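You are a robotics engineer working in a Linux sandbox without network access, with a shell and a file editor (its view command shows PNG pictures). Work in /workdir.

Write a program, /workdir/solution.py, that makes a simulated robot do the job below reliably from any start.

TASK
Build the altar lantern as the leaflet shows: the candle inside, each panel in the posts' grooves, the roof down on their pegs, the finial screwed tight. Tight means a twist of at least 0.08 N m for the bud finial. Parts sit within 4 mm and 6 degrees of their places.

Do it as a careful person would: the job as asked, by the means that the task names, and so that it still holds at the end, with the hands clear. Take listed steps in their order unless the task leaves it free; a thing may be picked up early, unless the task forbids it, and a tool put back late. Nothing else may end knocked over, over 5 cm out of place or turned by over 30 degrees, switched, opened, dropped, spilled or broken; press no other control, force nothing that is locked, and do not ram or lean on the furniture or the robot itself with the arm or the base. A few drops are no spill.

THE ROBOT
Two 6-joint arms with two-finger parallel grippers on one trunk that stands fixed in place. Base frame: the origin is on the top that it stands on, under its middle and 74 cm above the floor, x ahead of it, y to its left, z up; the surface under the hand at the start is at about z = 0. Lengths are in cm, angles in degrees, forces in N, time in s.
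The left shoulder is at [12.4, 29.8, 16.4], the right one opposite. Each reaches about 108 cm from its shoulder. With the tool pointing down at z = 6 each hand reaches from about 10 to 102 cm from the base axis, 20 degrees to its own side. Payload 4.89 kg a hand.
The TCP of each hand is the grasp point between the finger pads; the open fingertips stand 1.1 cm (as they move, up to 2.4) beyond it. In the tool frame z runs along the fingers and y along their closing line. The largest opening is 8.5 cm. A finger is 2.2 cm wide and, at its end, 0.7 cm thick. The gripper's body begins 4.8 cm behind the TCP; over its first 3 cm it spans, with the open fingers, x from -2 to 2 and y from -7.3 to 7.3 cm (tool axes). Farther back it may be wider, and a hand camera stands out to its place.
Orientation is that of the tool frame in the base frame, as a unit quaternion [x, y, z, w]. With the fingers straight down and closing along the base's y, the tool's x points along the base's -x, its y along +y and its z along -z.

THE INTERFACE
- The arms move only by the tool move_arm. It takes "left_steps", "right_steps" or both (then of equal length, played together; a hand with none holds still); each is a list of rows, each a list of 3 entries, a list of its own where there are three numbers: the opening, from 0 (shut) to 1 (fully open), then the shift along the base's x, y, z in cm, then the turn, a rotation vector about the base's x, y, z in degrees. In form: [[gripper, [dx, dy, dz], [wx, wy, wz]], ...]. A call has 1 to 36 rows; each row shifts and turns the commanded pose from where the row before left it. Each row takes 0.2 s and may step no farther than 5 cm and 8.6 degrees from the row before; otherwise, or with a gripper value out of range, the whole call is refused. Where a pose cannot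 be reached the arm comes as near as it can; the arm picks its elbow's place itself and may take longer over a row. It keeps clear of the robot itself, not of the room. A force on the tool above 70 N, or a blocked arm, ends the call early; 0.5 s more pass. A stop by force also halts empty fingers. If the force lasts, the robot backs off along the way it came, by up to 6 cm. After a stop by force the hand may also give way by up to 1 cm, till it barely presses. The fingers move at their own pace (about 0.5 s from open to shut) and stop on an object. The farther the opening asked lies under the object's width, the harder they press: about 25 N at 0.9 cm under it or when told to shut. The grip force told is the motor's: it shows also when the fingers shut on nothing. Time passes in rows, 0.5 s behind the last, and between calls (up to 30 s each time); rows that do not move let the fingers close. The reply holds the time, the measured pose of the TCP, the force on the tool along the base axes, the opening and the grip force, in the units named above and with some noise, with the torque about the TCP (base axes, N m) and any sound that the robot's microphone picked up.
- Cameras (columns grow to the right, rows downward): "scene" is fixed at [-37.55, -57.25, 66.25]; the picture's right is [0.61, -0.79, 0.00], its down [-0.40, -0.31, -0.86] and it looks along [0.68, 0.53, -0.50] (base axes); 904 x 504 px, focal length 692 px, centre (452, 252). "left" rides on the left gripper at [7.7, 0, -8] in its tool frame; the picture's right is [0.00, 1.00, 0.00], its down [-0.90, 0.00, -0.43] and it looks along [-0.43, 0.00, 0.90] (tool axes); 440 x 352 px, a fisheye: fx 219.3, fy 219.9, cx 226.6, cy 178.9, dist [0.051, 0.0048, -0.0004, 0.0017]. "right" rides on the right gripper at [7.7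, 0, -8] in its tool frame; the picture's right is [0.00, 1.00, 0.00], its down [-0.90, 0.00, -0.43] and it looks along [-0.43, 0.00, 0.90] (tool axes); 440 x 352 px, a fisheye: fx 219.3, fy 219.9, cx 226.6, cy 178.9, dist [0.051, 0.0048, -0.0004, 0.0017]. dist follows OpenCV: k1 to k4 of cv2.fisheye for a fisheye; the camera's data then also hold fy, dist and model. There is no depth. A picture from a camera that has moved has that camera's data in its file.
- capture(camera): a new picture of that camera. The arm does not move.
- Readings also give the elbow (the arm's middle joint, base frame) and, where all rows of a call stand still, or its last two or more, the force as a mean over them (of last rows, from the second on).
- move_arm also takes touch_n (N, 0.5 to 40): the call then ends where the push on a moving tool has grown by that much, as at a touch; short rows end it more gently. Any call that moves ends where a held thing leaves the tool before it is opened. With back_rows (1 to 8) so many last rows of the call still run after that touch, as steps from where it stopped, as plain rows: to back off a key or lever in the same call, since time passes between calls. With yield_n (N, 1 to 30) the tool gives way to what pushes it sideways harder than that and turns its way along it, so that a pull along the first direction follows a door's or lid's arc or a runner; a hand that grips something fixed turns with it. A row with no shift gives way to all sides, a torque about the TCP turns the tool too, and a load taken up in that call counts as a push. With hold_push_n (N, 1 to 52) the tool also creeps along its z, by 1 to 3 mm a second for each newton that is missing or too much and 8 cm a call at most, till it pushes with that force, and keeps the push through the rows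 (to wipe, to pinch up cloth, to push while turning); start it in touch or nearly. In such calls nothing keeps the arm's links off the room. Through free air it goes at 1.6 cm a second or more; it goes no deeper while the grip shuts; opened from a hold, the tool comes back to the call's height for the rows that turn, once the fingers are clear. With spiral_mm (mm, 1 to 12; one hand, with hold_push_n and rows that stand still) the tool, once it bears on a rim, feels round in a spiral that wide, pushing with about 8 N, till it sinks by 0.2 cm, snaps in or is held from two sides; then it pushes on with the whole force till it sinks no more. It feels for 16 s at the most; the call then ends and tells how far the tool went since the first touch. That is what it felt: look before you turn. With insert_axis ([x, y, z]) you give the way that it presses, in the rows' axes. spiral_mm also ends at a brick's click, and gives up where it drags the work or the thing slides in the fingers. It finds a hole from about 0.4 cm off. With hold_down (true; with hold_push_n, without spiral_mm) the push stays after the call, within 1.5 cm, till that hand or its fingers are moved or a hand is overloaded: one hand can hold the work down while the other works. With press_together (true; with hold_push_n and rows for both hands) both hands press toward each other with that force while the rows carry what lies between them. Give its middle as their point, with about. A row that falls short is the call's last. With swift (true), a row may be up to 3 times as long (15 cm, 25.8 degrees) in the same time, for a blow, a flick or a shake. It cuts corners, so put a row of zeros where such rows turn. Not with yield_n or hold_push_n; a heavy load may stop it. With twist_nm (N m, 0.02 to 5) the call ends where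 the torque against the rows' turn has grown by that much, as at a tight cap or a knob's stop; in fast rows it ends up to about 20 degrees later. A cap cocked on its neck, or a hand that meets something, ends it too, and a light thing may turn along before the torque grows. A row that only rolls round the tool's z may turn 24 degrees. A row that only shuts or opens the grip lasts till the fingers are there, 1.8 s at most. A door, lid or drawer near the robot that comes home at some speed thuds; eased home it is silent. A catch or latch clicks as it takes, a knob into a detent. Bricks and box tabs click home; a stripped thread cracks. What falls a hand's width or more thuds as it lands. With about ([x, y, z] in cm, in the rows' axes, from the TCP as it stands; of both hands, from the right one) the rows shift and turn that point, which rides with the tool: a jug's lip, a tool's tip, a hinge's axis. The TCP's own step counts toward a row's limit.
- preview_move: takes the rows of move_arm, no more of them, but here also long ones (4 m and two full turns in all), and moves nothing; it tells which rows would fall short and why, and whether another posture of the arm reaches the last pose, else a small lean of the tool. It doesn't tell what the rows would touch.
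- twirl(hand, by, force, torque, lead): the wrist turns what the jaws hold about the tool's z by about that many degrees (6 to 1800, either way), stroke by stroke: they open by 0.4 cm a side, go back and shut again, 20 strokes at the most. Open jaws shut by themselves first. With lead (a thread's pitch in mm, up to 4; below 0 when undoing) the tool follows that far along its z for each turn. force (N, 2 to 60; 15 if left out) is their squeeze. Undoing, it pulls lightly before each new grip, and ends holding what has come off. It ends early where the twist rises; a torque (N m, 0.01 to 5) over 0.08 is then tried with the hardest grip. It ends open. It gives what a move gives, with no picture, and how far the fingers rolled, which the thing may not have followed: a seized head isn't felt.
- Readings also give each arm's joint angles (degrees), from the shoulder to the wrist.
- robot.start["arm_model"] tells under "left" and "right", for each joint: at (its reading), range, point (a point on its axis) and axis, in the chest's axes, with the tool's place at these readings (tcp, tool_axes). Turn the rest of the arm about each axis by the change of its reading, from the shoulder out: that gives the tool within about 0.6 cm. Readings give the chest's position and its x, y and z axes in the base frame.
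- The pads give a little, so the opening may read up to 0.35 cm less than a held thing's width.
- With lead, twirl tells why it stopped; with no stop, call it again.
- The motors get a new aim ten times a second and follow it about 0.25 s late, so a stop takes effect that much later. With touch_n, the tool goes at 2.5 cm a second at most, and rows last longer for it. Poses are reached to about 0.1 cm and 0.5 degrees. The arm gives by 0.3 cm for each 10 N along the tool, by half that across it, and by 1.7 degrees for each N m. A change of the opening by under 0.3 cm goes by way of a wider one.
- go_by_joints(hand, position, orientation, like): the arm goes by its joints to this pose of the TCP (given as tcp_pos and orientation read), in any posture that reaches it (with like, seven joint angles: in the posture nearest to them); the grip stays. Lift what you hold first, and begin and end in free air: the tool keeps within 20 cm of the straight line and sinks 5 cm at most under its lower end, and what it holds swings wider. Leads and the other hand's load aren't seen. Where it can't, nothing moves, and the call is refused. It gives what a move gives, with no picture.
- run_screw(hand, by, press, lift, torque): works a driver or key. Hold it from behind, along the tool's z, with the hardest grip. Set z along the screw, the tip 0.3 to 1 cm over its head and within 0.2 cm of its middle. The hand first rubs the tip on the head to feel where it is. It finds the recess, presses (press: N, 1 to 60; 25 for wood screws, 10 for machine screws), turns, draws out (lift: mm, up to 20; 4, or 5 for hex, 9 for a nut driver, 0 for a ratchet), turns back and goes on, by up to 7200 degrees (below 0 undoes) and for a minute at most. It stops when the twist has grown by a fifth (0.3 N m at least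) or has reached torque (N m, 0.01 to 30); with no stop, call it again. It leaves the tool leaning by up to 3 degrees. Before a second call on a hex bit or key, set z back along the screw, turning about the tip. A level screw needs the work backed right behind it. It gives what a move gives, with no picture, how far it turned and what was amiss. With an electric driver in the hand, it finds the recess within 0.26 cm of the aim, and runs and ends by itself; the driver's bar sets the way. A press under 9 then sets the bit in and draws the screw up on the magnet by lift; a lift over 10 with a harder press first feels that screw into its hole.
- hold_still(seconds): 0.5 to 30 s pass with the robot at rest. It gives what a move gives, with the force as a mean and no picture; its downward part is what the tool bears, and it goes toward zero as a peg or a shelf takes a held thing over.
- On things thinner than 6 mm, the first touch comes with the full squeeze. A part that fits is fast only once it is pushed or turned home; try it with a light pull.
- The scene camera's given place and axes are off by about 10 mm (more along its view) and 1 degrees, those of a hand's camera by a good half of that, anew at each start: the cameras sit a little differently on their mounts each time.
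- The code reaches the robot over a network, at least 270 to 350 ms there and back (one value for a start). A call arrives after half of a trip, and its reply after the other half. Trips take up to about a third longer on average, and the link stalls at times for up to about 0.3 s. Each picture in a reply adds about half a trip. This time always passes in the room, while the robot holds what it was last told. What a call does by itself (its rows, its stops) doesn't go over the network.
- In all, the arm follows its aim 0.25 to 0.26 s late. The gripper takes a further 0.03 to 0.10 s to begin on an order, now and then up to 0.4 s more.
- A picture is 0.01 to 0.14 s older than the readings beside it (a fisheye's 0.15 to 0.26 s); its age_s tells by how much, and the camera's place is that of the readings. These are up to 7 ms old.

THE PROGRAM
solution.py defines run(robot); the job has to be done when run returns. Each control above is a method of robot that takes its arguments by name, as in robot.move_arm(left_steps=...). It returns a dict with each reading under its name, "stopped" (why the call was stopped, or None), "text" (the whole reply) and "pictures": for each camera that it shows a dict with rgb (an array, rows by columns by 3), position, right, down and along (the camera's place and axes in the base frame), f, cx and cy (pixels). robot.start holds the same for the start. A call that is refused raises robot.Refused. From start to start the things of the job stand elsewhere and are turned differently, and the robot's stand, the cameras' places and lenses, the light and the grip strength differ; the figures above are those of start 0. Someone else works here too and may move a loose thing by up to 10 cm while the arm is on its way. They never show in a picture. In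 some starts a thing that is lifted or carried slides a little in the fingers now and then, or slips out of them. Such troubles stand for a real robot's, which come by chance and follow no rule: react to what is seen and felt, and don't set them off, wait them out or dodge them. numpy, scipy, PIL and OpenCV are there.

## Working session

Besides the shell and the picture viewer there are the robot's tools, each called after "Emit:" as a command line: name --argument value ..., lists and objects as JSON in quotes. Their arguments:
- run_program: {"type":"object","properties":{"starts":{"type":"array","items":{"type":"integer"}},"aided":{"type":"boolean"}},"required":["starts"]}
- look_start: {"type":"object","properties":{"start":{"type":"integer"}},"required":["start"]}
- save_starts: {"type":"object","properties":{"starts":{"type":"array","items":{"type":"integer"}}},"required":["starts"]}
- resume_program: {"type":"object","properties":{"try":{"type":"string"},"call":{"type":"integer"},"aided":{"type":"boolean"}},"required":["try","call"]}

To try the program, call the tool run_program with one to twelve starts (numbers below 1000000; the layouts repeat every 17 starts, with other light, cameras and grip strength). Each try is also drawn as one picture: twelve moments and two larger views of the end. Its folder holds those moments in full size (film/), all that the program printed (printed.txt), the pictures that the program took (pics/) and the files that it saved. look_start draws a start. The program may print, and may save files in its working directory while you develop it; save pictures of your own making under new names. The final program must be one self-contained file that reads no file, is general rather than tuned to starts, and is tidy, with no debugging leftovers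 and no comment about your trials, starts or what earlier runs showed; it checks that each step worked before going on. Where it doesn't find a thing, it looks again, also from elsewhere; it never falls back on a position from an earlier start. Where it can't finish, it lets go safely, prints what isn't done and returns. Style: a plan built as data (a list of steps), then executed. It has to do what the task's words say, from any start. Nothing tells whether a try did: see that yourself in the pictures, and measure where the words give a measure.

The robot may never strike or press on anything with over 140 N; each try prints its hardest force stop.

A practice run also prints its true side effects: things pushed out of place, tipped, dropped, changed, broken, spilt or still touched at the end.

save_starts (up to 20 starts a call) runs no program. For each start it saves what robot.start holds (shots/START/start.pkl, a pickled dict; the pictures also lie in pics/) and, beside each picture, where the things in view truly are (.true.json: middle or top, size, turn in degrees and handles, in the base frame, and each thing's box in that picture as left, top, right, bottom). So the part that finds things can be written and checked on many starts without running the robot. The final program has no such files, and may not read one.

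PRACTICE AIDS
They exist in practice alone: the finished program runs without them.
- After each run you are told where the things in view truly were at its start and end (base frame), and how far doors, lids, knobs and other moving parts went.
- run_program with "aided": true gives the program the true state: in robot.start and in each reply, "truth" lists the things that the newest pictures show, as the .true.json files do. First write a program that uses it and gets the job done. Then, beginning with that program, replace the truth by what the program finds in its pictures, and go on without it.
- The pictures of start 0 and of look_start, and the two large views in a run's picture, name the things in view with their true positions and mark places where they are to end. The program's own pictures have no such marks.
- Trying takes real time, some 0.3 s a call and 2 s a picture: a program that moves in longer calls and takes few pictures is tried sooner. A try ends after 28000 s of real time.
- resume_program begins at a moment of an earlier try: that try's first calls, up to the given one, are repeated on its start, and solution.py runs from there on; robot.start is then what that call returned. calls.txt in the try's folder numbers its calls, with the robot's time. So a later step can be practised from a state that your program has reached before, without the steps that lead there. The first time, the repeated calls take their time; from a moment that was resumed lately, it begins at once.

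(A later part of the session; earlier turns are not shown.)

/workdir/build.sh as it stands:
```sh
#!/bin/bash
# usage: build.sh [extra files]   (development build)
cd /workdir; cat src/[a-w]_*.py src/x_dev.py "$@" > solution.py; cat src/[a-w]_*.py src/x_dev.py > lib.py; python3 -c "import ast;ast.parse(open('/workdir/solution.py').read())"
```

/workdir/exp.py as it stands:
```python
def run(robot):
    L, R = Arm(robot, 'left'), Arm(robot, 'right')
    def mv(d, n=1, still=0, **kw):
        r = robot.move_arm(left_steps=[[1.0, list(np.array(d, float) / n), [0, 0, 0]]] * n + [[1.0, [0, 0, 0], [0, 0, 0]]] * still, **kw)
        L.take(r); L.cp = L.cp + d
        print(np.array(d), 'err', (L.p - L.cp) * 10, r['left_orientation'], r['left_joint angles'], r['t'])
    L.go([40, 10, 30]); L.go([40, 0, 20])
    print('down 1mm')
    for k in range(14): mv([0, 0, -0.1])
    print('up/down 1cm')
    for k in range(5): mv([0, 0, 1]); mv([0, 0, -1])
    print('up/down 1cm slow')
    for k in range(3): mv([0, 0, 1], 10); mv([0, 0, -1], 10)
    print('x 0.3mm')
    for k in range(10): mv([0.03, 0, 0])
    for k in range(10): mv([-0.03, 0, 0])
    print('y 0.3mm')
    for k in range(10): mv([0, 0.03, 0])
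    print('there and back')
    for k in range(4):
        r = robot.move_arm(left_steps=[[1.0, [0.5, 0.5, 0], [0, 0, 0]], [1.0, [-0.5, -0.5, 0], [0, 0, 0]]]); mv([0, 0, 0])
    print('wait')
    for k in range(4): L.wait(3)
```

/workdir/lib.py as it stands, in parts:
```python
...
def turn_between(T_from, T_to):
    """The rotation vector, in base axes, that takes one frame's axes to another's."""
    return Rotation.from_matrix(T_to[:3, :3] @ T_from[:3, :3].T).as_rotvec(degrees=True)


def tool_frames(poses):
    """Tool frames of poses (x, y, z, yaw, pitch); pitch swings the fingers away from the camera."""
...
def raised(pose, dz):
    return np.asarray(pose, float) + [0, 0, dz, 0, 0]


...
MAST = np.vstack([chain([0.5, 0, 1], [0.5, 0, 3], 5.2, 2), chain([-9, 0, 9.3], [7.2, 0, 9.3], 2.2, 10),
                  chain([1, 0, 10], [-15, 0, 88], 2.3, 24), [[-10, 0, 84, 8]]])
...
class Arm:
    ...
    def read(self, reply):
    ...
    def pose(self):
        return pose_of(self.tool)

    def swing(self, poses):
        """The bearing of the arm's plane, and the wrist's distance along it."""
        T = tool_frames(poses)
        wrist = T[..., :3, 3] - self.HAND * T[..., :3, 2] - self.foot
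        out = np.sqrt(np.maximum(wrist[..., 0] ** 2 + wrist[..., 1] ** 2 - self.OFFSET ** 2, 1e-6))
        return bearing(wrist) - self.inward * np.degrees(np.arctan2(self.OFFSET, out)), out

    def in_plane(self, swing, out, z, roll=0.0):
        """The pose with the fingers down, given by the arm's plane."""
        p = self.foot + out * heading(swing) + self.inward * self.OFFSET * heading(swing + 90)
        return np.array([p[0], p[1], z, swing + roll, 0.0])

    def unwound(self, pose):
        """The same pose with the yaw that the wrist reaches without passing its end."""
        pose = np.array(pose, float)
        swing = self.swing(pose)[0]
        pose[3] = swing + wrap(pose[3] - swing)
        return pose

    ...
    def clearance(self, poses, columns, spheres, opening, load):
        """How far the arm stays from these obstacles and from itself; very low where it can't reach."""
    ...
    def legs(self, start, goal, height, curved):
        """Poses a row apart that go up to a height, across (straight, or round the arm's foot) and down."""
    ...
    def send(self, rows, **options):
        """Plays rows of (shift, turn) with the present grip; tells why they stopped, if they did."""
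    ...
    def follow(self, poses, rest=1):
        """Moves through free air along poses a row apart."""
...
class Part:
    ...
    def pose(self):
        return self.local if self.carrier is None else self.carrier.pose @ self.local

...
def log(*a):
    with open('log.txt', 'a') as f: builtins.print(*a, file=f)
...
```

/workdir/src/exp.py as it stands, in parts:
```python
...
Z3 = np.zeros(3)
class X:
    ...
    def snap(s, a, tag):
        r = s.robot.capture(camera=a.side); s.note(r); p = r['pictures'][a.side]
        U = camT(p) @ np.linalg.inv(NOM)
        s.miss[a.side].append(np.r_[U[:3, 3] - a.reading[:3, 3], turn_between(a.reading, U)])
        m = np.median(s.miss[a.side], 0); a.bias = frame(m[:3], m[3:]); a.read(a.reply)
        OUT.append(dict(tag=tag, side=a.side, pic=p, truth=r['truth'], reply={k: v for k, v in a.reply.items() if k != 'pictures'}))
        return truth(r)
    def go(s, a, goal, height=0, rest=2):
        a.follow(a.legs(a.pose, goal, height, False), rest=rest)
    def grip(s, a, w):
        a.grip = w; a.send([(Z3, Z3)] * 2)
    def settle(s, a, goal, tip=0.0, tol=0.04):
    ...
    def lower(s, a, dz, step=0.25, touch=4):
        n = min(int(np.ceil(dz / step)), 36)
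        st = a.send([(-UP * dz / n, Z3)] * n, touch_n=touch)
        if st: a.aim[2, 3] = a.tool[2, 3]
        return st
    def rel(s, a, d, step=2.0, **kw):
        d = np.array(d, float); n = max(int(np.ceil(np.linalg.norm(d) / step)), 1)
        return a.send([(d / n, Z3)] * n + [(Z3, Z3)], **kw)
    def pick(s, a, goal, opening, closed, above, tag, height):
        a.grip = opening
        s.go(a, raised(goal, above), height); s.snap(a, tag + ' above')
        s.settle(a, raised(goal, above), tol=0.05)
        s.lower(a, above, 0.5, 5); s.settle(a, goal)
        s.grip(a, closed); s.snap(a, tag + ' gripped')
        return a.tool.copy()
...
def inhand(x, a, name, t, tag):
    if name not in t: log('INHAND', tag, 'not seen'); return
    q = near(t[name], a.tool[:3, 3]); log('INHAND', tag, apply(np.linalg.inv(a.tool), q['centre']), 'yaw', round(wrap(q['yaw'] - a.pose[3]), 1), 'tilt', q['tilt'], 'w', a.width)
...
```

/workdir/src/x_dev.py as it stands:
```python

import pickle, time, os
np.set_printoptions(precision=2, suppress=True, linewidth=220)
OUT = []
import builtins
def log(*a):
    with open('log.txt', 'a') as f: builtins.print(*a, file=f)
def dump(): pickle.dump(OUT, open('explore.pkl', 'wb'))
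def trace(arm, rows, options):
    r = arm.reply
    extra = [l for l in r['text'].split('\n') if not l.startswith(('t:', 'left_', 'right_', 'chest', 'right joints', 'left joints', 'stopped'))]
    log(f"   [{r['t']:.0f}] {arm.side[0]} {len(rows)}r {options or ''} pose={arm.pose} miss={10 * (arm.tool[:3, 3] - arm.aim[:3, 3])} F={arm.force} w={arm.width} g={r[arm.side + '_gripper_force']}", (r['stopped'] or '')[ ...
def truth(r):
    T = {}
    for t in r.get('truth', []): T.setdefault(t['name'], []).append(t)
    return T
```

```bash
cd /workdir && cat src/exp.py && cat exp_collect.py
```

```text
t_ = np.radians(25.5)
NOM = np.eye(4); NOM[:3,0]=[0,1,0]; NOM[:3,1]=[-np.cos(t_),0,-np.sin(t_)]; NOM[:3,2]=[-np.sin(t_),0,np.cos(t_)]; NOM[:3,3]=[7.7,0.02,-8.02]
def camT(p):
    M=np.array([p['right'],p['down'],p['along']]).T
    U,_,V=np.linalg.svd(M); T=np.eye(4); T[:3,:3]=U@V; T[:3,3]=p['position']; return T
Z3 = np.zeros(3)
class X:
    def __init__(s, robot):
        s.robot = robot; s.arms = {k: Arm(robot, k) for k in ('left', 'right')}; s.T = {}; s.note(robot.start)
        s.miss = {'left': [], 'right': []}
    def note(s, r):
        for n, l in truth(r).items():
            if len(l) >= len(s.T.get(n, [])): s.T[n] = l
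    def snap(s, a, tag):
        r = s.robot.capture(camera=a.side); s.note(r); p = r['pictures'][a.side]
        U = camT(p) @ np.linalg.inv(NOM)
        s.miss[a.side].append(np.r_[U[:3, 3] - a.reading[:3, 3], turn_between(a.reading, U)])
        m = np.median(s.miss[a.side], 0); a.bias = frame(m[:3], m[3:]); a.read(a.reply)
        OUT.append(dict(tag=tag, side=a.side, pic=p, truth=r['truth'], reply={k: v for k, v in a.reply.items() if k != 'pictures'}))
        return truth(r)
    def go(s, a, goal, height=0, rest=2):
        a.follow(a.legs(a.pose, goal, height, False), rest=rest)
    def grip(s, a, w):
        a.grip = w; a.send([(Z3, Z3)] * 2)
    def settle(s, a, goal, tip=0.0, tol=0.04):
        G = tool_frames(goal)
        for k in range(6):
            e = apply(G, [0, 0, tip]) - apply(a.tool, [0, 0, tip]); t = turn_between(a.tool, G)
            log('      settle', 10 * e, t)
            if k == 5 or np.hypot(*e[:2]) < tol and abs(e[2]) < 0.2 and np.abs(t).max() < 0.35: return
            t = np.where(np.abs(t) > 0.3, t, 0)
            e = e - np.cross(np.radians(t), a.tool[:3, 2] * tip)
            e[2] *= abs(e[2]) > 0.15; a.send([(e * 0.7, t), (Z3, Z3)])
    def lower(s, a, dz, step=0.25, touch=4):
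        n = min(int(np.ceil(dz / step)), 36)
        st = a.send([(-UP * dz / n, Z3)] * n, touch_n=touch)
        if st: a.aim[2, 3] = a.tool[2, 3]
        return st
    def rel(s, a, d, step=2.0, **kw):
        d = np.array(d, float); n = max(int(np.ceil(np.linalg.norm(d) / step)), 1)
        return a.send([(d / n, Z3)] * n + [(Z3, Z3)], **kw)
    def pick(s, a, goal, opening, closed, above, tag, height):
        a.grip = opening
        s.go(a, raised(goal, above), height); s.snap(a, tag + ' above')
        s.settle(a, raised(goal, above), tol=0.05)
        s.lower(a, above, 0.5, 5); s.settle(a, goal)
        s.grip(a, closed); s.snap(a, tag + ' gripped')
        return a.tool.copy()
def mean_pose(l):
    return np.mean([t['centre'] for t in l], 0)[:2]
def run(robot):
    try: run2(robot)
    finally: dump()

def near(l, p): return min(l, key=lambda t: np.linalg.norm(np.array(t['centre']) - p))
def inhand(x, a, name, t, tag):
    if name not in t: log('INHAND', tag, 'not seen'); return
    q = near(t[name], a.tool[:3, 3]); log('INHAND', tag, apply(np.linalg.inv(a.tool), q['centre']), 'yaw', round(wrap(q['yaw'] - a.pose[3]), 1), 'tilt', q['tilt'], 'w', a.width)
def flat(held, keep_yaw=0):
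    pitch = np.degrees(np.arctan2(held[0, 2], -held[2, 2]))
    return frame((held[0, 3], 0, held[2, 3]), (0, 180 - pitch, 0)) @ upright(0, 0, 0, keep_yaw)
def run2(robot):
    x = X(robot); L, R = x.arms.values()
    B = np.array([38.02, -1.19, 0.75])
    def base():
        t = x.T['lantern base'][0]; n = np.array([*t['centre'][:2], t['yaw']])
        if np.abs(n - B)[:2].max() > 0.12 or abs(n[2] - B[2]) > 0.9: log('BASE MOVED', B, n); B[:] = n
        return B
    def loose(a, name, z, opening, closed, above, tag, height):
        for k in range(3):
            c = np.array(x.T[name][0]['centre']); a.grip = opening
            x.go(a, [c[0], c[1], z + above + 3, 0, 0], height); x.snap(a, tag + ' look')
            n = np.array(x.T[name][0]['centre'])
            if np.abs(n - c).max() < 0.3: break
            log('MOVED', name, c, n)
        G = x.pick(a, [c[0], c[1], z, 0, 0], opening, closed, above, tag, 0)
        return flat(np.linalg.inv(G) @ upright(c[0], c[1], 0, 0), wrap(x.T[name][0]['yaw'], 60))
    for a in (L, R): x.go(a, raised(a.pose, 40 - a.pose[2])); x.snap(a, 'up')
    x.go(L, L.in_plane(-20, 35, 45)); x.snap(L, 'up')
    loose(R, 'battery candle', 4.2, 6.0, 2.9, 7, 'candle', 0)
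    bx, by, byaw = base()
    x.rel(R, [0, 0, 8]); x.go(R, [bx, by, 9.2, 0, 0]); inhand(x, R, 'battery candle', x.snap(R, 'candle hover'), 'candle'); bx, by, byaw = base()
    x.settle(R, [bx, by, 8.7, 0, 0], tol=0.05)
    x.lower(R, 1.7); x.grip(R, 6.0); x.rel(R, [0, 0, 10]); x.snap(R, 'candle done')
    x.go(R, R.in_plane(-10, 38, 45), 30)
    rack = upright(23.65, 16.88, 0, 14.1)
    slots = [(i * 2.3, j * 4.5) for j in (-1, 0, 1) for i in (1, -1)]
    for k, (i, j) in enumerate(slots):
        p = apply(rack, [i, j, 0])
        q = near(x.T['lantern post'], p + 7 * UP)
        if np.abs(q['centre'][:2] - p[:2]).max() > 0.3: log('MOVED post', p, q)
        G = x.pick(L, [p[0], p[1], 12.0, 14.1, 0], 3.4, 1.0, 5.5, f'post{k}', 20)
        held = flat(np.linalg.inv(G) @ upright(p[0], p[1], 0.5, 14.1))
        x.rel(L, [0, 0, 3], 0.5); x.rel(L, [0, 0, 12]); inhand(x, L, 'lantern post', x.snap(L, f'post{k} lifted'), f'post{k} lifted')
        def target():
            bx, by, byaw = base(); ang = byaw + 60 * [0, 1, 2, 5, 4, 3][k]
            m = np.array([bx, by, 0]) + 6.6 * heading(ang)
            return pose_of(upright(m[0], m[1], 3.2 + 0.4, ang) @ np.linalg.inv(held))
        x.go(L, raised(target(), 1.0), 27); inhand(x, L, 'lantern post', x.snap(L, f'post{k} hover'), f'post{k} hover')
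        goal = target(); x.go(L, goal); x.settle(L, goal, 11.5)
        st = x.lower(L, 2.8, 0.15, 4)
        log('POST', k, 'z', L.pose[2].round(2))
        if L.pose[2] > 13.0:
            L.send([(Z3, Z3)] * 10, hold_push_n=8)
            log('POST pushed', k, 'z', L.pose[2].round(2))
        if L.pose[2] > 14.0:
            L.send([(Z3, Z3)] * 3, hold_push_n=10, spiral_mm=3)
            log('POST spiral', k, 'z', L.pose[2].round(2))
        L.aim = L.tool.copy()
        x.snap(L, f'post{k} seated')
        x.grip(L, 3.4); x.rel(L, [0, 0, 6]); t = x.snap(L, f'post{k} done')
    rack = upright(39.15, 27.3, 0, -0.4)
    for k in range(6):
        p = apply(rack, [0, -7.5 + 3 * k, 0])
        G = x.pick(L, [p[0], p[1], 9.6, -0.4, 0], 1.7, 0.0, 5.0, f'panel{k}', 20)
        held = flat(np.linalg.inv(G) @ upright(p[0], p[1], 0.4, -0.4))
        x.rel(L, [0, 0, 3], 0.5); x.rel(L, [0, 0, 13]); inhand(x, L, 'pierced panel', x.snap(L, f'panel{k} lifted'), f'panel{k} lifted')
        def target():
            bx, by, byaw = base(); ang = byaw + 30 + 60 * k
            m = np.array([bx, by, 0]) + 5.716 * heading(ang)
            return pose_of(upright(m[0], m[1], 14.4, wrap(ang + 90 + 37, 180) - 37) @ np.linalg.inv(held))
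        x.go(L, raised(target(), 0.5), 25); inhand(x, L, 'pierced panel', x.snap(L, f'panel{k} hover'), f'panel{k} hover')
        goal = target(); x.go(L, raised(goal, -0.8)); x.settle(L, raised(goal, -0.8), 9.2)
        st = x.lower(L, 1.5, 0.15, 4)
        log('PANEL entry', k, 'z', L.pose[2].round(2), bool(st))
        if st:
            c = [(0.12 * heading(a), Z3) for a in range(0, 720, 45)]
            L.send([(-0.1 * (heading(90) * 1.2 + heading(0) * 0.5), Z3)] + c, hold_push_n=3)
            log('PANEL wiggled', k, 'z', L.pose[2].round(2))
            L.aim = L.tool.copy()
            if L.pose[2] > 22:
                L.send([(Z3, Z3)] * 3, hold_push_n=8, spiral_mm=3)
                log('PANEL spiral', k, 'z', L.pose[2].round(2)); L.aim = L.tool.copy()
        x.snap(L, f'panel{k} entered')
        if L.pose[2] > 12.7:
            st = x.lower(L, L.pose[2] - 12.0, 0.4, 6)
            log('PANEL down', k, 'z', L.pose[2].round(2), L.force)
        if L.pose[2] > 12.7:
            L.send([(Z3, Z3)] * 20, hold_push_n=10)
            log('PANEL pushed', k, 'z', L.pose[2].round(2))
        L.aim = L.tool.copy()
        x.snap(L, f'panel{k} seated')
        x.grip(L, 1.7); x.rel(L, [0, 0, 6]); t = x.snap(L, f'panel{k} done')
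    x.go(L, L.in_plane(-10, 38, 45), 30)
    held = loose(R, 'lantern roof', 5.95, 5.0, 2.2, 7, 'roof', 30)
    x.rel(R, [0, 0, 2], 0.5); x.rel(R, [0, 0, 15]); inhand(x, R, 'lantern roof', x.snap(R, 'roof lifted'), 'roof lifted')
    def target():
        bx, by, byaw = base(); return pose_of(upright(bx, by, 14.5, byaw) @ np.linalg.inv(held))
    x.go(R, raised(target(), 1), 23); inhand(x, R, 'lantern roof', x.snap(R, 'roof hover'), 'roof hover')
    goal = target(); x.go(R, goal); x.settle(R, goal, 6)
    x.lower(R, 1.8, 0.12, 5); log('ROOF z', R.pose[2].round(2), R.force)
    for f in (8, 16):
        R.send([(Z3, Z3)] * 8, hold_push_n=f); log('ROOF pushed', f, R.pose[2].round(2), R.force)
    R.aim = R.tool.copy(); x.snap(R, 'roof seated')
    x.grip(R, 5); x.rel(R, [0, 0, 8]); t = x.snap(R, 'roof done'); log('ROOF', t.get('lantern roof'))
    held = loose(R, 'bud finial', 2.75, 4.6, 1.8, 7, 'finial', 28)
    x.rel(R, [0, 0, 10]); inhand(x, R, 'bud finial', x.snap(R, 'finial lifted'), 'finial lifted')
    bx, by, byaw = base(); goal = pose_of(upright(bx, by, 19.8, 0) @ np.linalg.inv(held)); goal[3] = 0
    x.go(R, raised(goal, 2), 25); inhand(x, R, 'bud finial', x.snap(R, 'finial hover'), 'finial hover')
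    x.go(R, goal); x.settle(R, goal, 2.7)
    x.lower(R, 1.8, 0.1, 3); log('FINIAL z', R.pose[2].round(2), R.force)
    R.send([(Z3, Z3)] * 6, hold_push_n=4); log('FINIAL pushed', R.pose[2].round(2), R.force)
    t = x.snap(R, 'finial set'); log('FINIAL', t.get('bud finial'))
    for k in range(8):
        r = robot.twirl(hand='right', by=360, force=15, torque=0.12, lead=1.0); R.read(r)
        log('FINIAL twirl', R.pose, R.force, R.width, r['stopped'], [l for l in r['text'].split('\n') if not l.startswith(('t:', 'left_', 'right_', 'chest', 'head'))], [k for k in r if not k.startswith(('left_', 'right_'))])
        t = x.snap(R, f'finial twirl{k}'); log('FINIAL', [(n, t[n][0]['centre'], t[n][0]['yaw']) for n in ('bud finial', 'lantern roof', 'lantern base') if n in t])
        if r['stopped']: break
    R.aim = R.tool.copy(); x.grip(R, 4.6); x.rel(R, [0, 0, 8]); x.snap(R, 'finial done')
def run(robot):
    try: run2(robot)
    finally: dump()
def run2(robot):
    arms = {s: Arm(robot, s) for s in ('left', 'right')}
    L, R = arms.values()
    T = {}
    def note(r):
        for n, l in truth(r).items():
            if len(l) >= len(T.get(n, [])): T[n] = l
    note(robot.start)
    def snap(a, tag):
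        r = robot.capture(camera=a.side); note(r)
        OUT.append(dict(tag=tag, side=a.side, pic=r['pictures'][a.side], truth=r['truth'], reply={k: v for k, v in a.reply.items() if k != 'pictures'},
                        other={k: v for k, v in (L if a is R else R).reply.items() if k != 'pictures'}))
    def cols():
        c = []
        for n, l in T.items():
            for t in l:
                x, y, _ = t['centre']; top = t['foot_top_z'][1]
                if n == 'pierced panel': c += [[*(np.array(t['centre']) + k * heading(t['yaw']))[:2], 0.8, top] for k in (-2.3, -1, 0, 1, 2.3)]
                else: c.append([x, y, t['size'][0] / 2, top])
        return np.array(c)
    def travel(a, goal, need=0.5):
        o = L if a is R else R
        room, poses = a.route(a.pose, goal, cols(), np.vstack([MAST, o.spheres()]), a.width, a.load)
        log('travel', a.side, np.array(goal), 'room', round(room, 1))
        if room < need: return False
        a.follow(poses, rest=2); return True
    for a in (L, R):
        sw = float(a.swing(a.pose)[0])
        a.follow([raised(a.pose, 38 - a.pose[2])], rest=0)
        for roll in (30, 95, 155):
            g = a.in_plane(sw, 42, 42, a.inward * roll)
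            a.follow(a.legs(a.pose, g, 0, False), rest=2); snap(a, 'first')
    def park(a):
        travel(a, a.in_plane(a.inward * 110, 27, 52))
    def look(a, target, dist, yaw, tag):
        F = tool_frames([0, 0, 0, yaw, 0])
        along = F[:3, :3] @ [-np.sin(np.radians(CAMERA_TILT)), 0, np.cos(np.radians(CAMERA_TILT))]
        p = np.array(target) - dist * along - F[:3, :3] @ CAMERA_AT
        if travel(a, [*p, yaw, 0]): snap(a, tag); return True
    mid = lambda n, z: [*np.mean([t['centre'] for t in T[n]], 0)[:2], z]
    park(L)
    look(R, [30, -25, 0], 50, 0, 'mid'); look(R, [30, 0, 0], 50, 0, 'mid')
    for yaw, d in ((0, 24), (90, 30), (170, 24), (-90, 24)): look(R, mid('lantern base', 3.2), d, yaw, 'base')
    for n, z, d in (('lantern roof', 3, 28), ('bud finial', 2, 27), ('battery candle', 3, 27)):
        for yaw in (0, 70, -70, 140):
            if look(R, mid(n, z), d, yaw, n): break
    park(R)
    look(L, [30, 25, 0], 50, 0, 'mid')
    for yaw, d in ((0, 24), (-90, 30), (-170, 24), (90, 24)): look(L, mid('lantern base', 3.2), d, yaw, 'base')
    for n, z, d in (('lantern post', 8, 27), ('pierced panel', 6, 27)):
        k = 0
        for yaw in (0, -90, 90, -150):
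            k += bool(look(L, mid(n, z), d, yaw, n))
            if k == 2: break
    dump()
```

View /workdir/view/a.png

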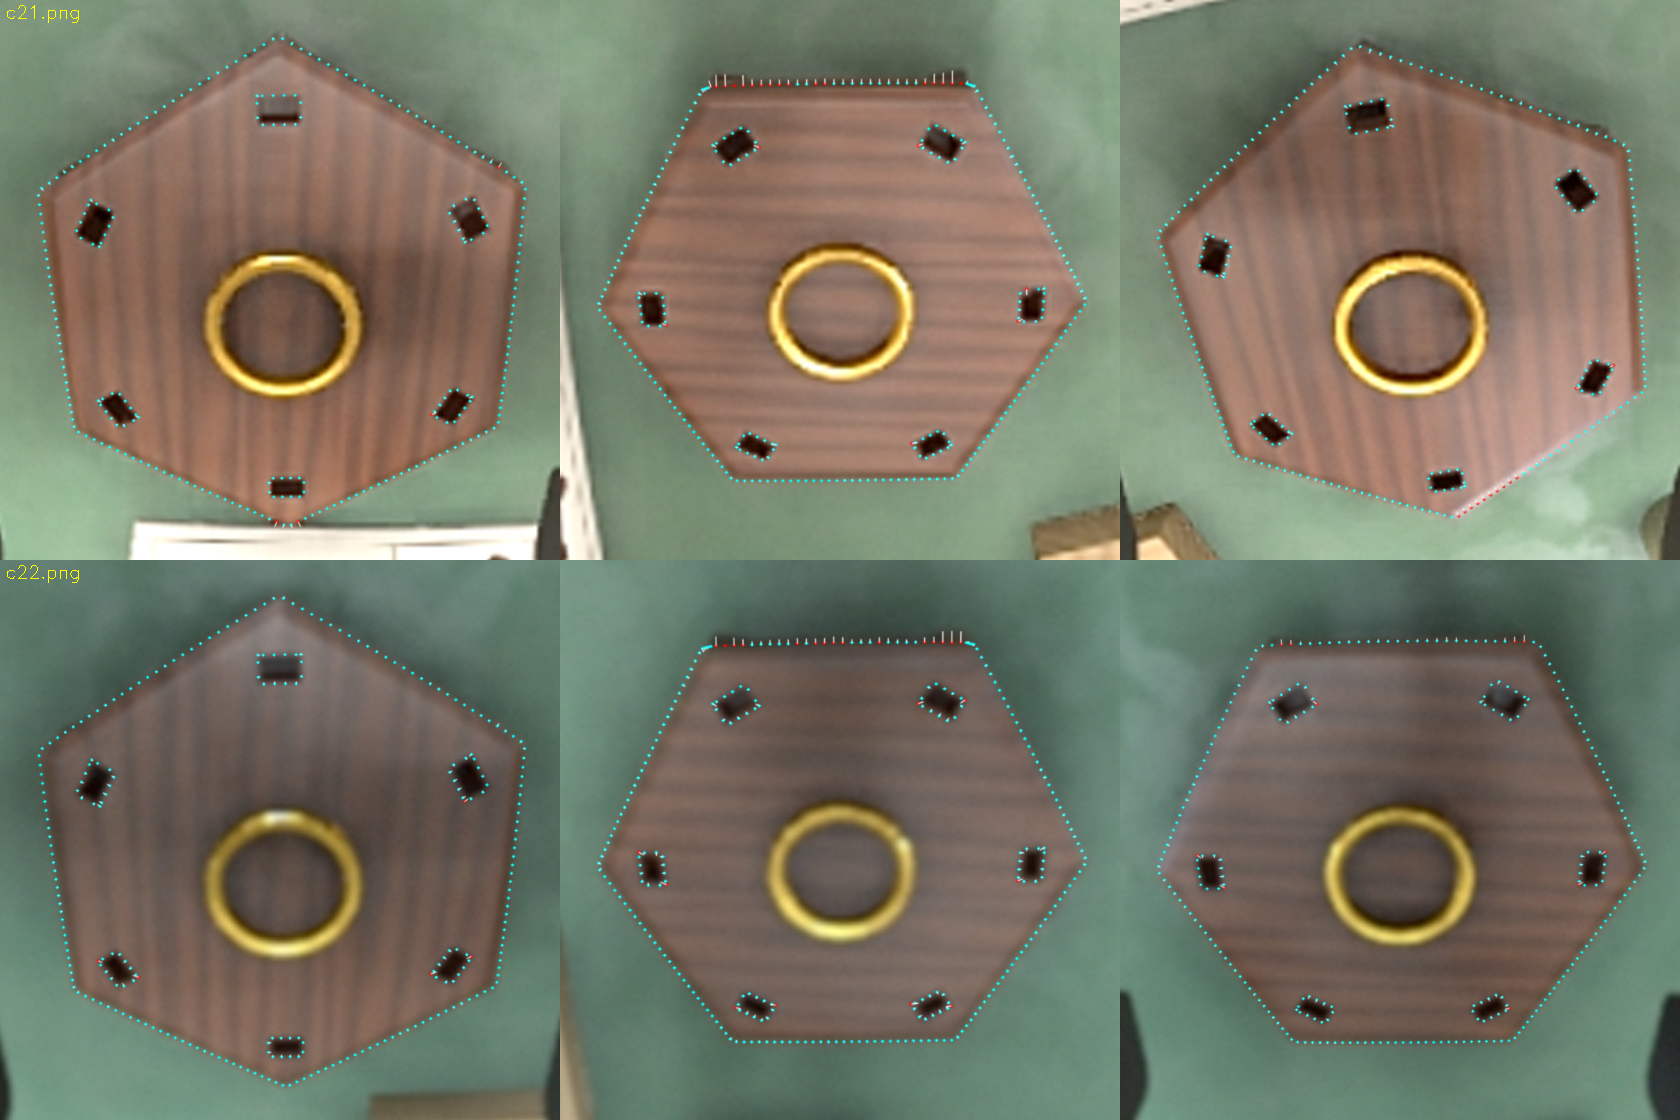

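View /workdir/start0/pics/000_scene.png

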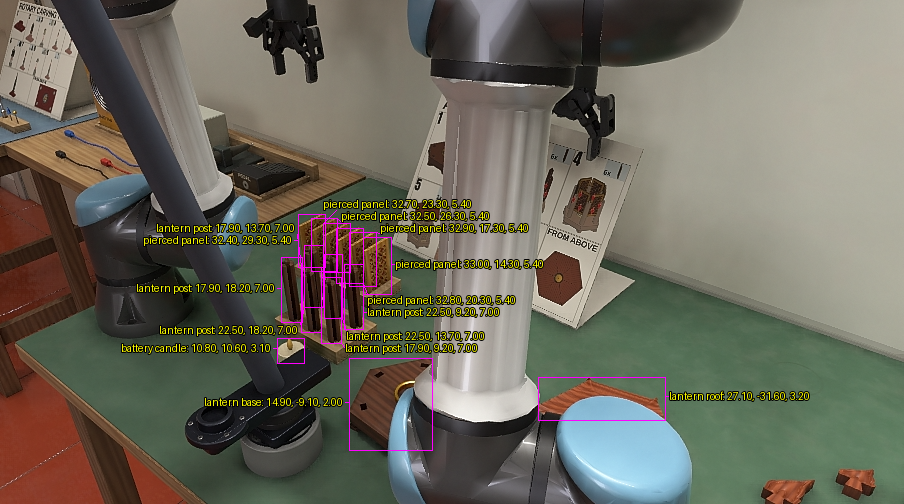

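```bash
cd /workdir && python3 - <<'EOF'
s = open('src/exp.py').read()
s = s.replace("""    def loose(a, name, z, opening, closed, above, tag, height):""", """    quick = os.getcwd().endswith(('157', '174'))
    def loose(a, name, z, opening, closed, above, tag, height, yaw=0):""")
s = s.replace("x.go(a, [c[0], c[1], z + above + 3, 0, 0], height)", "x.go(a, [c[0], c[1], z + above + 3, yaw, 0], height)")
s = s.replace("G = x.pick(a, [c[0], c[1], z, 0, 0], opening", "G = x.pick(a, [c[0], c[1], z, yaw, 0], opening")
a = s.index("    loose(R, 'battery candle'"); b = s.index("    held = loose(R, 'bud finial'")
body = s[a:b]
tail = '''    f = x.T['bud finial'][0]['centre']
    for yaw in range(-180, 180, 30):
        g = R.unwound([f[0], f[1], 2.75, yaw, 0]); G = tool_frames(g)
        r = robot.preview_move(right_steps=[[0.5, list(map(float, G[:3, 3] - R.aim[:3, 3])), list(map(float, turn_between(R.aim, G)))]])
        log('PREVIEW', yaw, round(R.clearance([g], np.zeros((0, 4)), MAST, 4.6, R.load), 1), {k: v for k, v in r.items() if k != 'pictures'})
    held = loose(R, 'bud finial', 2.75, 4.6, 1.8, 7, 'finial', 28, 90)
    x.rel(R, [0, 0, 10]); inhand(x, R, 'bud finial', x.snap(R, 'finial lifted'), 'finial lifted')
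    rx, ry, rz = x.T['lantern roof'][0]['centre']; top = rz - 3.2 + 5.1
    goal = np.array([rx, ry, top + 1.5 + 2.75, 90 if quick else 0, 0])
    x.go(R, raised(goal, 2), 25); inhand(x, R, 'bud finial', x.snap(R, 'finial hover'), 'finial hover')
    x.go(R, goal); x.settle(R, goal, 2.7)
    x.lower(R, 1.8, 0.1, 3); log('FINIAL z', (R.pose[2] - top).round(2), R.force)
    R.send([(Z3, Z3)] * 6, hold_push_n=4); log('FINIAL pushed', (R.pose[2] - top).round(2), R.force)
    t = x.snap(R, 'finial set'); log('FINIAL', t.get('bud finial'))
    for k in range(10):
        r = robot.twirl(hand='right', by=360, force=15, torque=0.12, lead=1.0); R.read(r)
        log('FINIAL twirl', r['t'], R.pose - [0, 0, top, 0, 0], R.force, R.width, r['stopped'], [l for l in r['text'].split('\\n') if not l.startswith(('t:', 'left_', 'right_', 'chest', 'head'))], [k for k in r if not k.startswith(('left_', 'right_'))])
        t = x.snap(R, f'finial twirl{k}'); log('FINIAL', [(n, t[n][0]['centre'], t[n][0]['yaw']) for n in ('bud finial', 'lantern roof', 'lantern base') if n in t])
        if r['stopped']: break
    R.aim = R.tool.copy(); x.grip(R, 4.6); x.rel(R, [0, 0, 8]); x.snap(R, 'finial done')
'''
body = "    if not quick:\n" + ''.join('    ' + l + '\n' for l in body.splitlines())
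open('src/exp2.py', 'w').write(s[:a] + body + tail)
EOF
./build.sh src/exp2.py && echo ok
```

```text
ok
```

Emit:
run_program --starts '[157]' --aided true

```text
start 157: the program crashed; ended at 38 s after 34 calls; force stops 0; side effects: none; picture: runs/014_start157/film.png
truly, at the start (base frame, cm): lantern base middle [38.0, -1.2, 2.0], turned 1.0 degrees; battery candle middle [24.5, -10.9, 3.1], turned -25.0 degrees; lantern post middle [20.3, 20.7, 7.0], turned 14.0 degrees; pierced panel middle [39.1, 34.8, 5.4], turned 0.0 degrees; lantern post middle [24.8, 21.8, 7.0], turned 14.0 degrees; pierced panel middle [39.1, 31.8, 5.4], turned 0.0 degrees; lantern post middle [21.4, 16.3, 7.0], turned 14.0 degrees; pierced panel middle [39.1, 28.8, 5.4], turned 0.0 degrees; lantern post middle [25.9, 17.5, 7.0], turned 14.0 degrees; pierced panel middle [39.1, 25.8, 5.4], turned 0.0 degrees; lantern post middle [22.5, 12.0, 7.0], turned 14.0 degrees; pierced panel middle [39.1, 22.8, 5.4], turned 0.0 degrees; lantern post middle [26.9, 13.1, 7.0], turned 14.0 degrees; pierced panel middle [39.1, 19.8, 5.4], turned 0.0 degrees; lantern roof middle [39.6, -23.7, 3.2], turned -86.0 degrees; bud finial middle [22.9, -26.6, 2.1], turned -91.0 degrees
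truly, at the end (base frame, cm): lantern base middle [38.0, -1.2, 2.0], turned 1.0 degrees; battery candle middle [24.5, -10.9, 3.1], turned -25.0 degrees; lantern post middle [20.3, 20.7, 7.0], turned 14.0 degrees; pierced panel middle [39.1, 34.8, 5.4], turned 0.0 degrees; lantern post middle [24.8, 21.8, 7.0], turned 14.0 degrees; pierced panel middle [39.1, 31.8, 5.4], turned 0.0 degrees; lantern post middle [21.4, 16.3, 7.0], turned 14.0 degrees; pierced panel middle [39.1, 28.8, 5.4], turned 0.0 degrees; lantern post middle [25.9, 17.5, 7.0], turned 14.0 degrees; pierced panel middle [39.1, 25.8, 5.4], turned 0.0 degrees; lantern post middle [22.5, 12.0, 7.0], turned 14.0 degrees; pierced panel middle [39.1, 22.8, 5.4], turned 0.0 degrees; lantern post middle [26.9, 13.1, 7.0], turned 14.0 degrees; pierced panel middle [39.1, 19.8, 5.4], turned 0.0 degrees; lantern roof middle [39.6, -23.7, 3.2], turned -86.0 degrees; bud finial middle [22.8, -26.6, 2.1], turned -90.0 degrees
Traceback (most recent call last):
  File "solution.py", line 687, in run
    try: run2(robot)
         ~~~~^^^^^^^
  File "solution.py", line 802, in run2
    x.go(R, raised(goal, 2), 25); inhand(x, R, 'bud finial', x.snap(R, 'finial hover'), 'finial hover')
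    ~~~~^^^^^^^^^^^^^^^^^^^^^^^^
  File "solution.py", line 657, in go
    a.follow(a.legs(a.pose, goal, height, False), rest=rest)
    ~~~~~~~~^^^^^^^^^^^^^^^^^^^^^^^^^^^^^^^^^^^^^^^^^^^^^^^^
  File "solution.py", line 289, in follow
    raise Trouble(f'the {self.side} arm fell short of its aim')
<run_path>.Trouble: the right arm fell short of its aim
```

```bash
cd /workdir && grep -v settle runs/014_start157/log.txt | cut -c1-600 | tail -48
```

```text
   [2] l 6r  pose=[60.4  43.54 39.95  0.    0.  ] miss=[ 0.   0.4 -0.5] F=[-0.5 -0.2  0.1] w=8.5 g=0.0  
   [4] r 5r  pose=[ 54.74 -12.24  39.92   0.     0.11] miss=[-0.2 -1.  -0.8] F=[ 1.1  0.3 -0.3] w=8.51 g=0.0  
   [8] l 12r  pose=[ 34.22  17.37  45.09 -19.93  -0.01] miss=[-0.9  -0.66  0.86] F=[-0.3  0.2  0.5] w=8.5 g=0.0  
PREVIEW -180 -100.0 {'stopped': None, 'text': 'right hand would fall short: row 1 (row 1: joint 6 at its end (1 is at the shoulder); short by 3.5 cm and 13.0 degrees; no clear posture reaches the last pose from here; it does with the tool turned by [0.0, -15.0, 0.0] degrees about the base axes)', 'right hand would fall short': 'row 1 (row 1: joint 6 at its end (1 is at the shoulder); short by 3.5 cm and 13.0 degrees; no clear posture reaches the last pose from here; it does with the tool turned by [0.0, -15.0, 0.0] degrees about the base axes)', 'truth': [{'name': 'lantern base', 'centre': [38
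PREVIEW -150 2.7 {'stopped': None, 'text': "right hand would fall short: row 1 (row 1: the arm would meet the robot's body; short by 1.5 cm and 5.0 degrees; no clear posture reaches the last pose from here; it does with the tool turned by [-4.0, -14.0, 0.0] degrees about the base axes)", 'right hand would fall short': "row 1 (row 1: the arm would meet the robot's body; short by 1.5 cm and 5.0 degrees; no clear posture reaches the last pose from here; it does with the tool turned by [-4.0, -14.0, 0.0] degrees about the base axes)", 'truth': [{'name': 'lantern base', 'centre': [38.0, -1.2, 2.0],
PREVIEW -120 2.7 {'stopped': None, 'text': "right hand would fall short: row 1 (row 1: the arm would meet the robot's body; short by 1.5 cm and 4.0 degrees; no clear posture reaches the last pose from here; it does with the tool turned by [7.0, 13.0, 0.0] degrees about the base axes)", 'right hand would fall short': "row 1 (row 1: the arm would meet the robot's body; short by 1.5 cm and 4.0 degrees; no clear posture reaches the last pose from here; it does with the tool turned by [7.0, 13.0, 0.0] degrees about the base axes)", 'truth': [{'name': 'lantern base', 'centre': [38.0, -1.2, 2.0], 'si
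PREVIEW -90 2.7 {'stopped': None, 'text': "right hand would fall short: row 1 (row 1: the arm would meet the robot's body; short by 1.6 cm and 3.0 degrees; no clear posture reaches the last pose from here; it does with the tool turned by [0.0, 15.0, 0.0] degrees about the base axes)", 'right hand would fall short': "row 1 (row 1: the arm would meet the robot's body; short by 1.6 cm and 3.0 degrees; no clear posture reaches the last pose from here; it does with the tool turned by [0.0, 15.0, 0.0] degrees about the base axes)", 'truth': [{'name': 'lantern base', 'centre': [38.0, -1.2, 2.0], 'siz
PREVIEW -60 2.7 {'stopped': None, 'text': "right hand would fall short: row 1 (row 1: the arm would meet the robot's body; short by 1.6 cm and 2.0 degrees; no clear posture reaches the last pose from here; it does with the tool turned by [-8.0, 13.0, 0.0] degrees about the base axes)", 'right hand would fall short': "row 1 (row 1: the arm would meet the robot's body; short by 1.6 cm and 2.0 degrees; no clear posture reaches the last pose from here; it does with the tool turned by [-8.0, 13.0, 0.0] degrees about the base axes)", 'truth': [{'name': 'lantern base', 'centre': [38.0, -1.2, 2.0], 's
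PREVIEW -30 2.7 {'stopped': None, 'text': "right hand would fall short: row 1 (row 1: the arm would meet the robot's body; short by 1.6 cm and 1.0 degrees; no clear posture reaches the last pose from here; it does with the tool turned by [-13.0, 7.0, 0.0] degrees about the base axes)", 'right hand would fall short': "row 1 (row 1: the arm would meet the robot's body; short by 1.6 cm and 1.0 degrees; no clear posture reaches the last pose from here; it does with the tool turned by [-13.0, 7.0, 0.0] degrees about the base axes)", 'truth': [{'name': 'lantern base', 'centre': [38.0, -1.2, 2.0], 's
PREVIEW 0 2.2 {'stopped': None, 'text': "right hand would fall short: row 1 (row 1: the arm would meet the robot's body; short by 1.6 cm and 0.0 degrees; no clear posture reaches the last pose from here; it does with the tool turned by [-15.0, 0.0, 0.0] degrees about the base axes)", 'right hand would fall short': "row 1 (row 1: the arm would meet the robot's body; short by 1.6 cm and 0.0 degrees; no clear posture reaches the last pose from here; it does with the tool turned by [-15.0, 0.0, 0.0] degrees about the base axes)", 'truth': [{'name': 'lantern base', 'centre': [38.0, -1.2, 2.0], 'siz
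PREVIEW 30 2.7 {'stopped': None, 'text': "right hand would fall short: row 1 (row 1: the arm would meet the robot's body; short by 1.6 cm and 1.0 degrees; no clear posture reaches the last pose from here; it does with the tool turned by [-14.0, 4.0, 0.0] degrees about the base axes)", 'right hand would fall short': "row 1 (row 1: the arm would meet the robot's body; short by 1.6 cm and 1.0 degrees; no clear posture reaches the last pose from here; it does with the tool turned by [-14.0, 4.0, 0.0] degrees about the base axes)", 'truth': [{'name': 'lantern base', 'centre': [38.0, -1.2, 2.0], 'si
PREVIEW 60 2.7 {'stopped': None, 'text': "right hand would fall short: row 1 (row 1: the arm would meet the robot's body; short by 1.6 cm and 2.0 degrees; no clear posture reaches the last pose from here; it does with the tool turned by [-7.0, -13.0, 0.0] degrees about the base axes)", 'right hand would fall short': "row 1 (row 1: the arm would meet the robot's body; short by 1.6 cm and 2.0 degrees; no clear posture reaches the last pose from here; it does with the tool turned by [-7.0, -13.0, 0.0] degrees about the base axes)", 'truth': [{'name': 'lantern base', 'centre': [38.0, -1.2, 2.0], '
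PREVIEW 90 2.7 {'stopped': None, 'text': "right hand would fall short: row 1 (row 1: the arm would meet the robot's body; short by 1.7 cm and 3.0 degrees; no clear posture reaches the last pose from here; it does with the tool turned by [0.0, -15.0, 0.0] degrees about the base axes)", 'right hand would fall short': "row 1 (row 1: the arm would meet the robot's body; short by 1.7 cm and 3.0 degrees; no clear posture reaches the last pose from here; it does with the tool turned by [0.0, -15.0, 0.0] degrees about the base axes)", 'truth': [{'name': 'lantern base', 'centre': [38.0, -1.2, 2.0], 'si
PREVIEW 120 2.7 {'stopped': None, 'text': "right hand would fall short: row 1 (row 1: the arm would meet the robot's body; short by 1.6 cm and 4.0 degrees; no clear posture reaches the last pose from here; it does with the tool turned by [-4.0, -14.0, 0.0] degrees about the base axes)", 'right hand would fall short': "row 1 (row 1: the arm would meet the robot's body; short by 1.6 cm and 4.0 degrees; no clear posture reaches the last pose from here; it does with the tool turned by [-4.0, -14.0, 0.0] degrees about the base axes)", 'truth': [{'name': 'lantern base', 'centre': [38.0, -1.2, 2.0], 
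PREVIEW 150 2.7 {'stopped': None, 'text': "right hand would fall short: row 1 (row 1: the arm would meet the robot's body; short by 1.5 cm and 5.0 degrees; no clear posture reaches the last pose from here; it does with the tool turned by [4.0, -14.0, 0.0] degrees about the base axes)", 'right hand would fall short': "row 1 (row 1: the arm would meet the robot's body; short by 1.5 cm and 5.0 degrees; no clear posture reaches the last pose from here; it does with the tool turned by [4.0, -14.0, 0.0] degrees about the base axes)", 'truth': [{'name': 'lantern base', 'centre': [38.0, -1.2, 2.0], 's
   [18] r 19r  pose=[ 22.91 -26.62  12.89  90.12   0.22] miss=[ 0.12 -0.23  1.42] F=[ 0.2  0.5 -0.9] w=4.6 g=0.1  
   [20] r 3r  pose=[ 22.99 -26.65   9.81  89.89   0.22] miss=[ 0.86 -0.46  0.61] F=[ 0.6 -0.1 -0.6] w=4.6 g=0.1  
   [22] r 2r  pose=[ 22.86 -26.59   9.75  89.96   0.22] miss=[-0.21 -0.1  -0.16] F=[-0.3  0.4  0. ] w=4.6 g=0.1  
   [25] r 14r {'touch_n': 5} pose=[ 22.84 -26.58   5.07  89.96   0.22] miss=[-0.41  0.   23.04] F=[-0.5 -0.6 -0.6] w=4.6 g=0.1  ["right hand out of reach, approached as far as the arm can: row 10 (row 10: the arm would meet the robot's body; short by 0.4 cm and 0.0 degrees)"]
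   [26] r 2r  pose=[ 22.83 -26.58   5.08  89.96   0.22] miss=[-0.92  0.12 39.4 ] F=[0.1 0.1 0.1] w=4.6 g=0.0  ["right hand out of reach, approached as far as the arm can: row 1 (row 1: the arm would meet the robot's body; short by 1.6 cm and 0.0 degrees)"]
   [27] r 2r  pose=[ 22.83 -26.58   5.08  89.96   0.22] miss=[-1.4   0.24 55.73] F=[-0.3  0.6 -0.4] w=4.6 g=0.1  ["right hand out of reach, approached as far as the arm can: row 1 (row 1: the arm would meet the robot's body; short by 1.6 cm and 0.0 degrees)"]
   [28] r 2r  pose=[ 22.83 -26.58   5.07  89.96   0.22] miss=[-1.88  0.36 71.95] F=[0.  0.3 0.2] w=4.6 g=0.1  ["right hand out of reach, approached as far as the arm can: row 1 (row 1: the arm would meet the robot's body; short by 1.6 cm and 0.0 degrees)"]
   [29] r 2r  pose=[ 22.83 -26.58   5.08  89.96   0.22] miss=[-2.36  0.48 88.31] F=[0.4 0.6 0.1] w=4.6 g=0.0  ["right hand out of reach, approached as far as the arm can: row 1 (row 1: the arm would meet the robot's body; short by 1.6 cm and 0.0 degrees)"]
   [30] r 2r  pose=[ 22.83 -26.58   5.08  89.96   0.22] miss=[ -2.83   0.59 104.64] F=[-0.1  0.7  0.3] w=4.6 g=0.1  ["right hand out of reach, approached as far as the arm can: row 1 (row 1: the arm would meet the robot's body; short by 1.6 cm and 0.0 degrees)"]
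   [31] r 2r  pose=[ 22.82 -26.6    5.14  89.96   0.22] miss=[ -2.93   0.39 105.24] F=[-0.4  0.   2.2] w=1.95 g=2.5  
   [33] r 6r  pose=[ 22.86 -26.59   6.64  89.97   0.22] miss=[-2.59  0.57 20.22] F=[0.2 0.1 0.3] w=1.79 g=0.0 stopped in row 3 (right hand): the held thing left the tool; the commanded pose is now the measured one 
INHAND finial lifted [0.04 0.07 4.53] yaw -180.0 tilt 0 w 1.79
   [38] r 17r  pose=[ 39.17 -23.74  13.34  89.97   0.22] miss=[-4.27 -0.39 19.92] F=[-0.3 -0.4  0.4] w=1.79 g=0.2  
```

```bash
cd /workdir && python3 - <<'EOF'
s = open('src/exp2.py').read()
a = s.index("    for yaw in range(-180, 180, 30):"); b = s.index("    held = loose(R, 'bud finial'")
new = "    x.go(R, R.in_plane(float(R.swing(R.pose)[0]), 35, 52))\n    R.follow(R.legs(R.pose, R.in_plane(110, 27, 52), 0, True)); R = L\n"
t = s[b:].replace("'finial', 28, 90)", "'finial', 30, -90)").replace("90 if quick else 0, 0]", "-60, 0]").replace("hand='right'", "hand='left'")
s = s[:a] + new + t
s = s.replace("('157', '174')", "('174', '191')")
open('src/exp2.py', 'w').write(s)
EOF
./build.sh src/exp2.py && echo ok
```

```text
ok
```

Emit:
run_program --starts '[174]' --aided true

```text
start 174: the program ran to its end; ended at 249 s after 47 calls; force stops 0; side effects: none; picture: runs/015_start174/film.png
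truly, at the start (base frame, cm): lantern base middle [38.0, -1.2, 2.0], turned 1.0 degrees; battery candle middle [24.5, -11.0, 3.1], turned -25.0 degrees; lantern post middle [20.3, 20.7, 7.0], turned 14.0 degrees; pierced panel middle [39.2, 34.8, 5.4], turned 0.0 degrees; lantern post middle [24.8, 21.8, 7.0], turned 14.0 degrees; pierced panel middle [39.2, 31.8, 5.4], turned 0.0 degrees; lantern post middle [21.4, 16.3, 7.0], turned 14.0 degrees; pierced panel middle [39.2, 28.8, 5.4], turned 0.0 degrees; lantern post middle [25.9, 17.4, 7.0], turned 14.0 degrees; pierced panel middle [39.1, 25.8, 5.4], turned 0.0 degrees; lantern post middle [22.5, 12.0, 7.0], turned 14.0 degrees; pierced panel middle [39.1, 22.8, 5.4], turned 0.0 degrees; lantern post middle [27.0, 13.1, 7.0], turned 14.0 degrees; pierced panel middle [39.1, 19.8, 5.4], turned 0.0 degrees; lantern roof middle [39.6, -23.7, 3.2], turned -86.0 degrees; bud finial middle [22.9, -26.6, 2.1], turned -91.0 degrees
truly, at the end (base frame, cm): lantern base middle [38.0, -1.2, 2.0], turned 1.0 degrees; battery candle middle [24.5, -11.0, 3.1], turned -25.0 degrees; lantern post middle [20.3, 20.7, 7.0], turned 14.0 degrees; pierced panel middle [39.2, 34.8, 5.4], turned 0.0 degrees; lantern post middle [24.8, 21.8, 7.0], turned 14.0 degrees; pierced panel middle [39.2, 31.8, 5.4], turned 0.0 degrees; lantern post middle [21.4, 16.3, 7.0], turned 14.0 degrees; pierced panel middle [39.2, 28.8, 5.4], turned 0.0 degrees; lantern post middle [25.9, 17.4, 7.0], turned 14.0 degrees; pierced panel middle [39.1, 25.8, 5.4], turned 0.0 degrees; lantern post middle [22.5, 12.0, 7.0], turned 14.0 degrees; pierced panel middle [39.1, 22.8, 5.4], turned 0.0 degrees; lantern post middle [27.0, 13.1, 7.0], turned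 14.0 degrees; pierced panel middle [39.1, 19.8, 5.4], turned 0.0 degrees; lantern roof middle [39.4, -23.4, 3.2], turned 130.0 degrees; bud finial middle [39.4, -23.4, 7.3], turned 157.0 degrees
```

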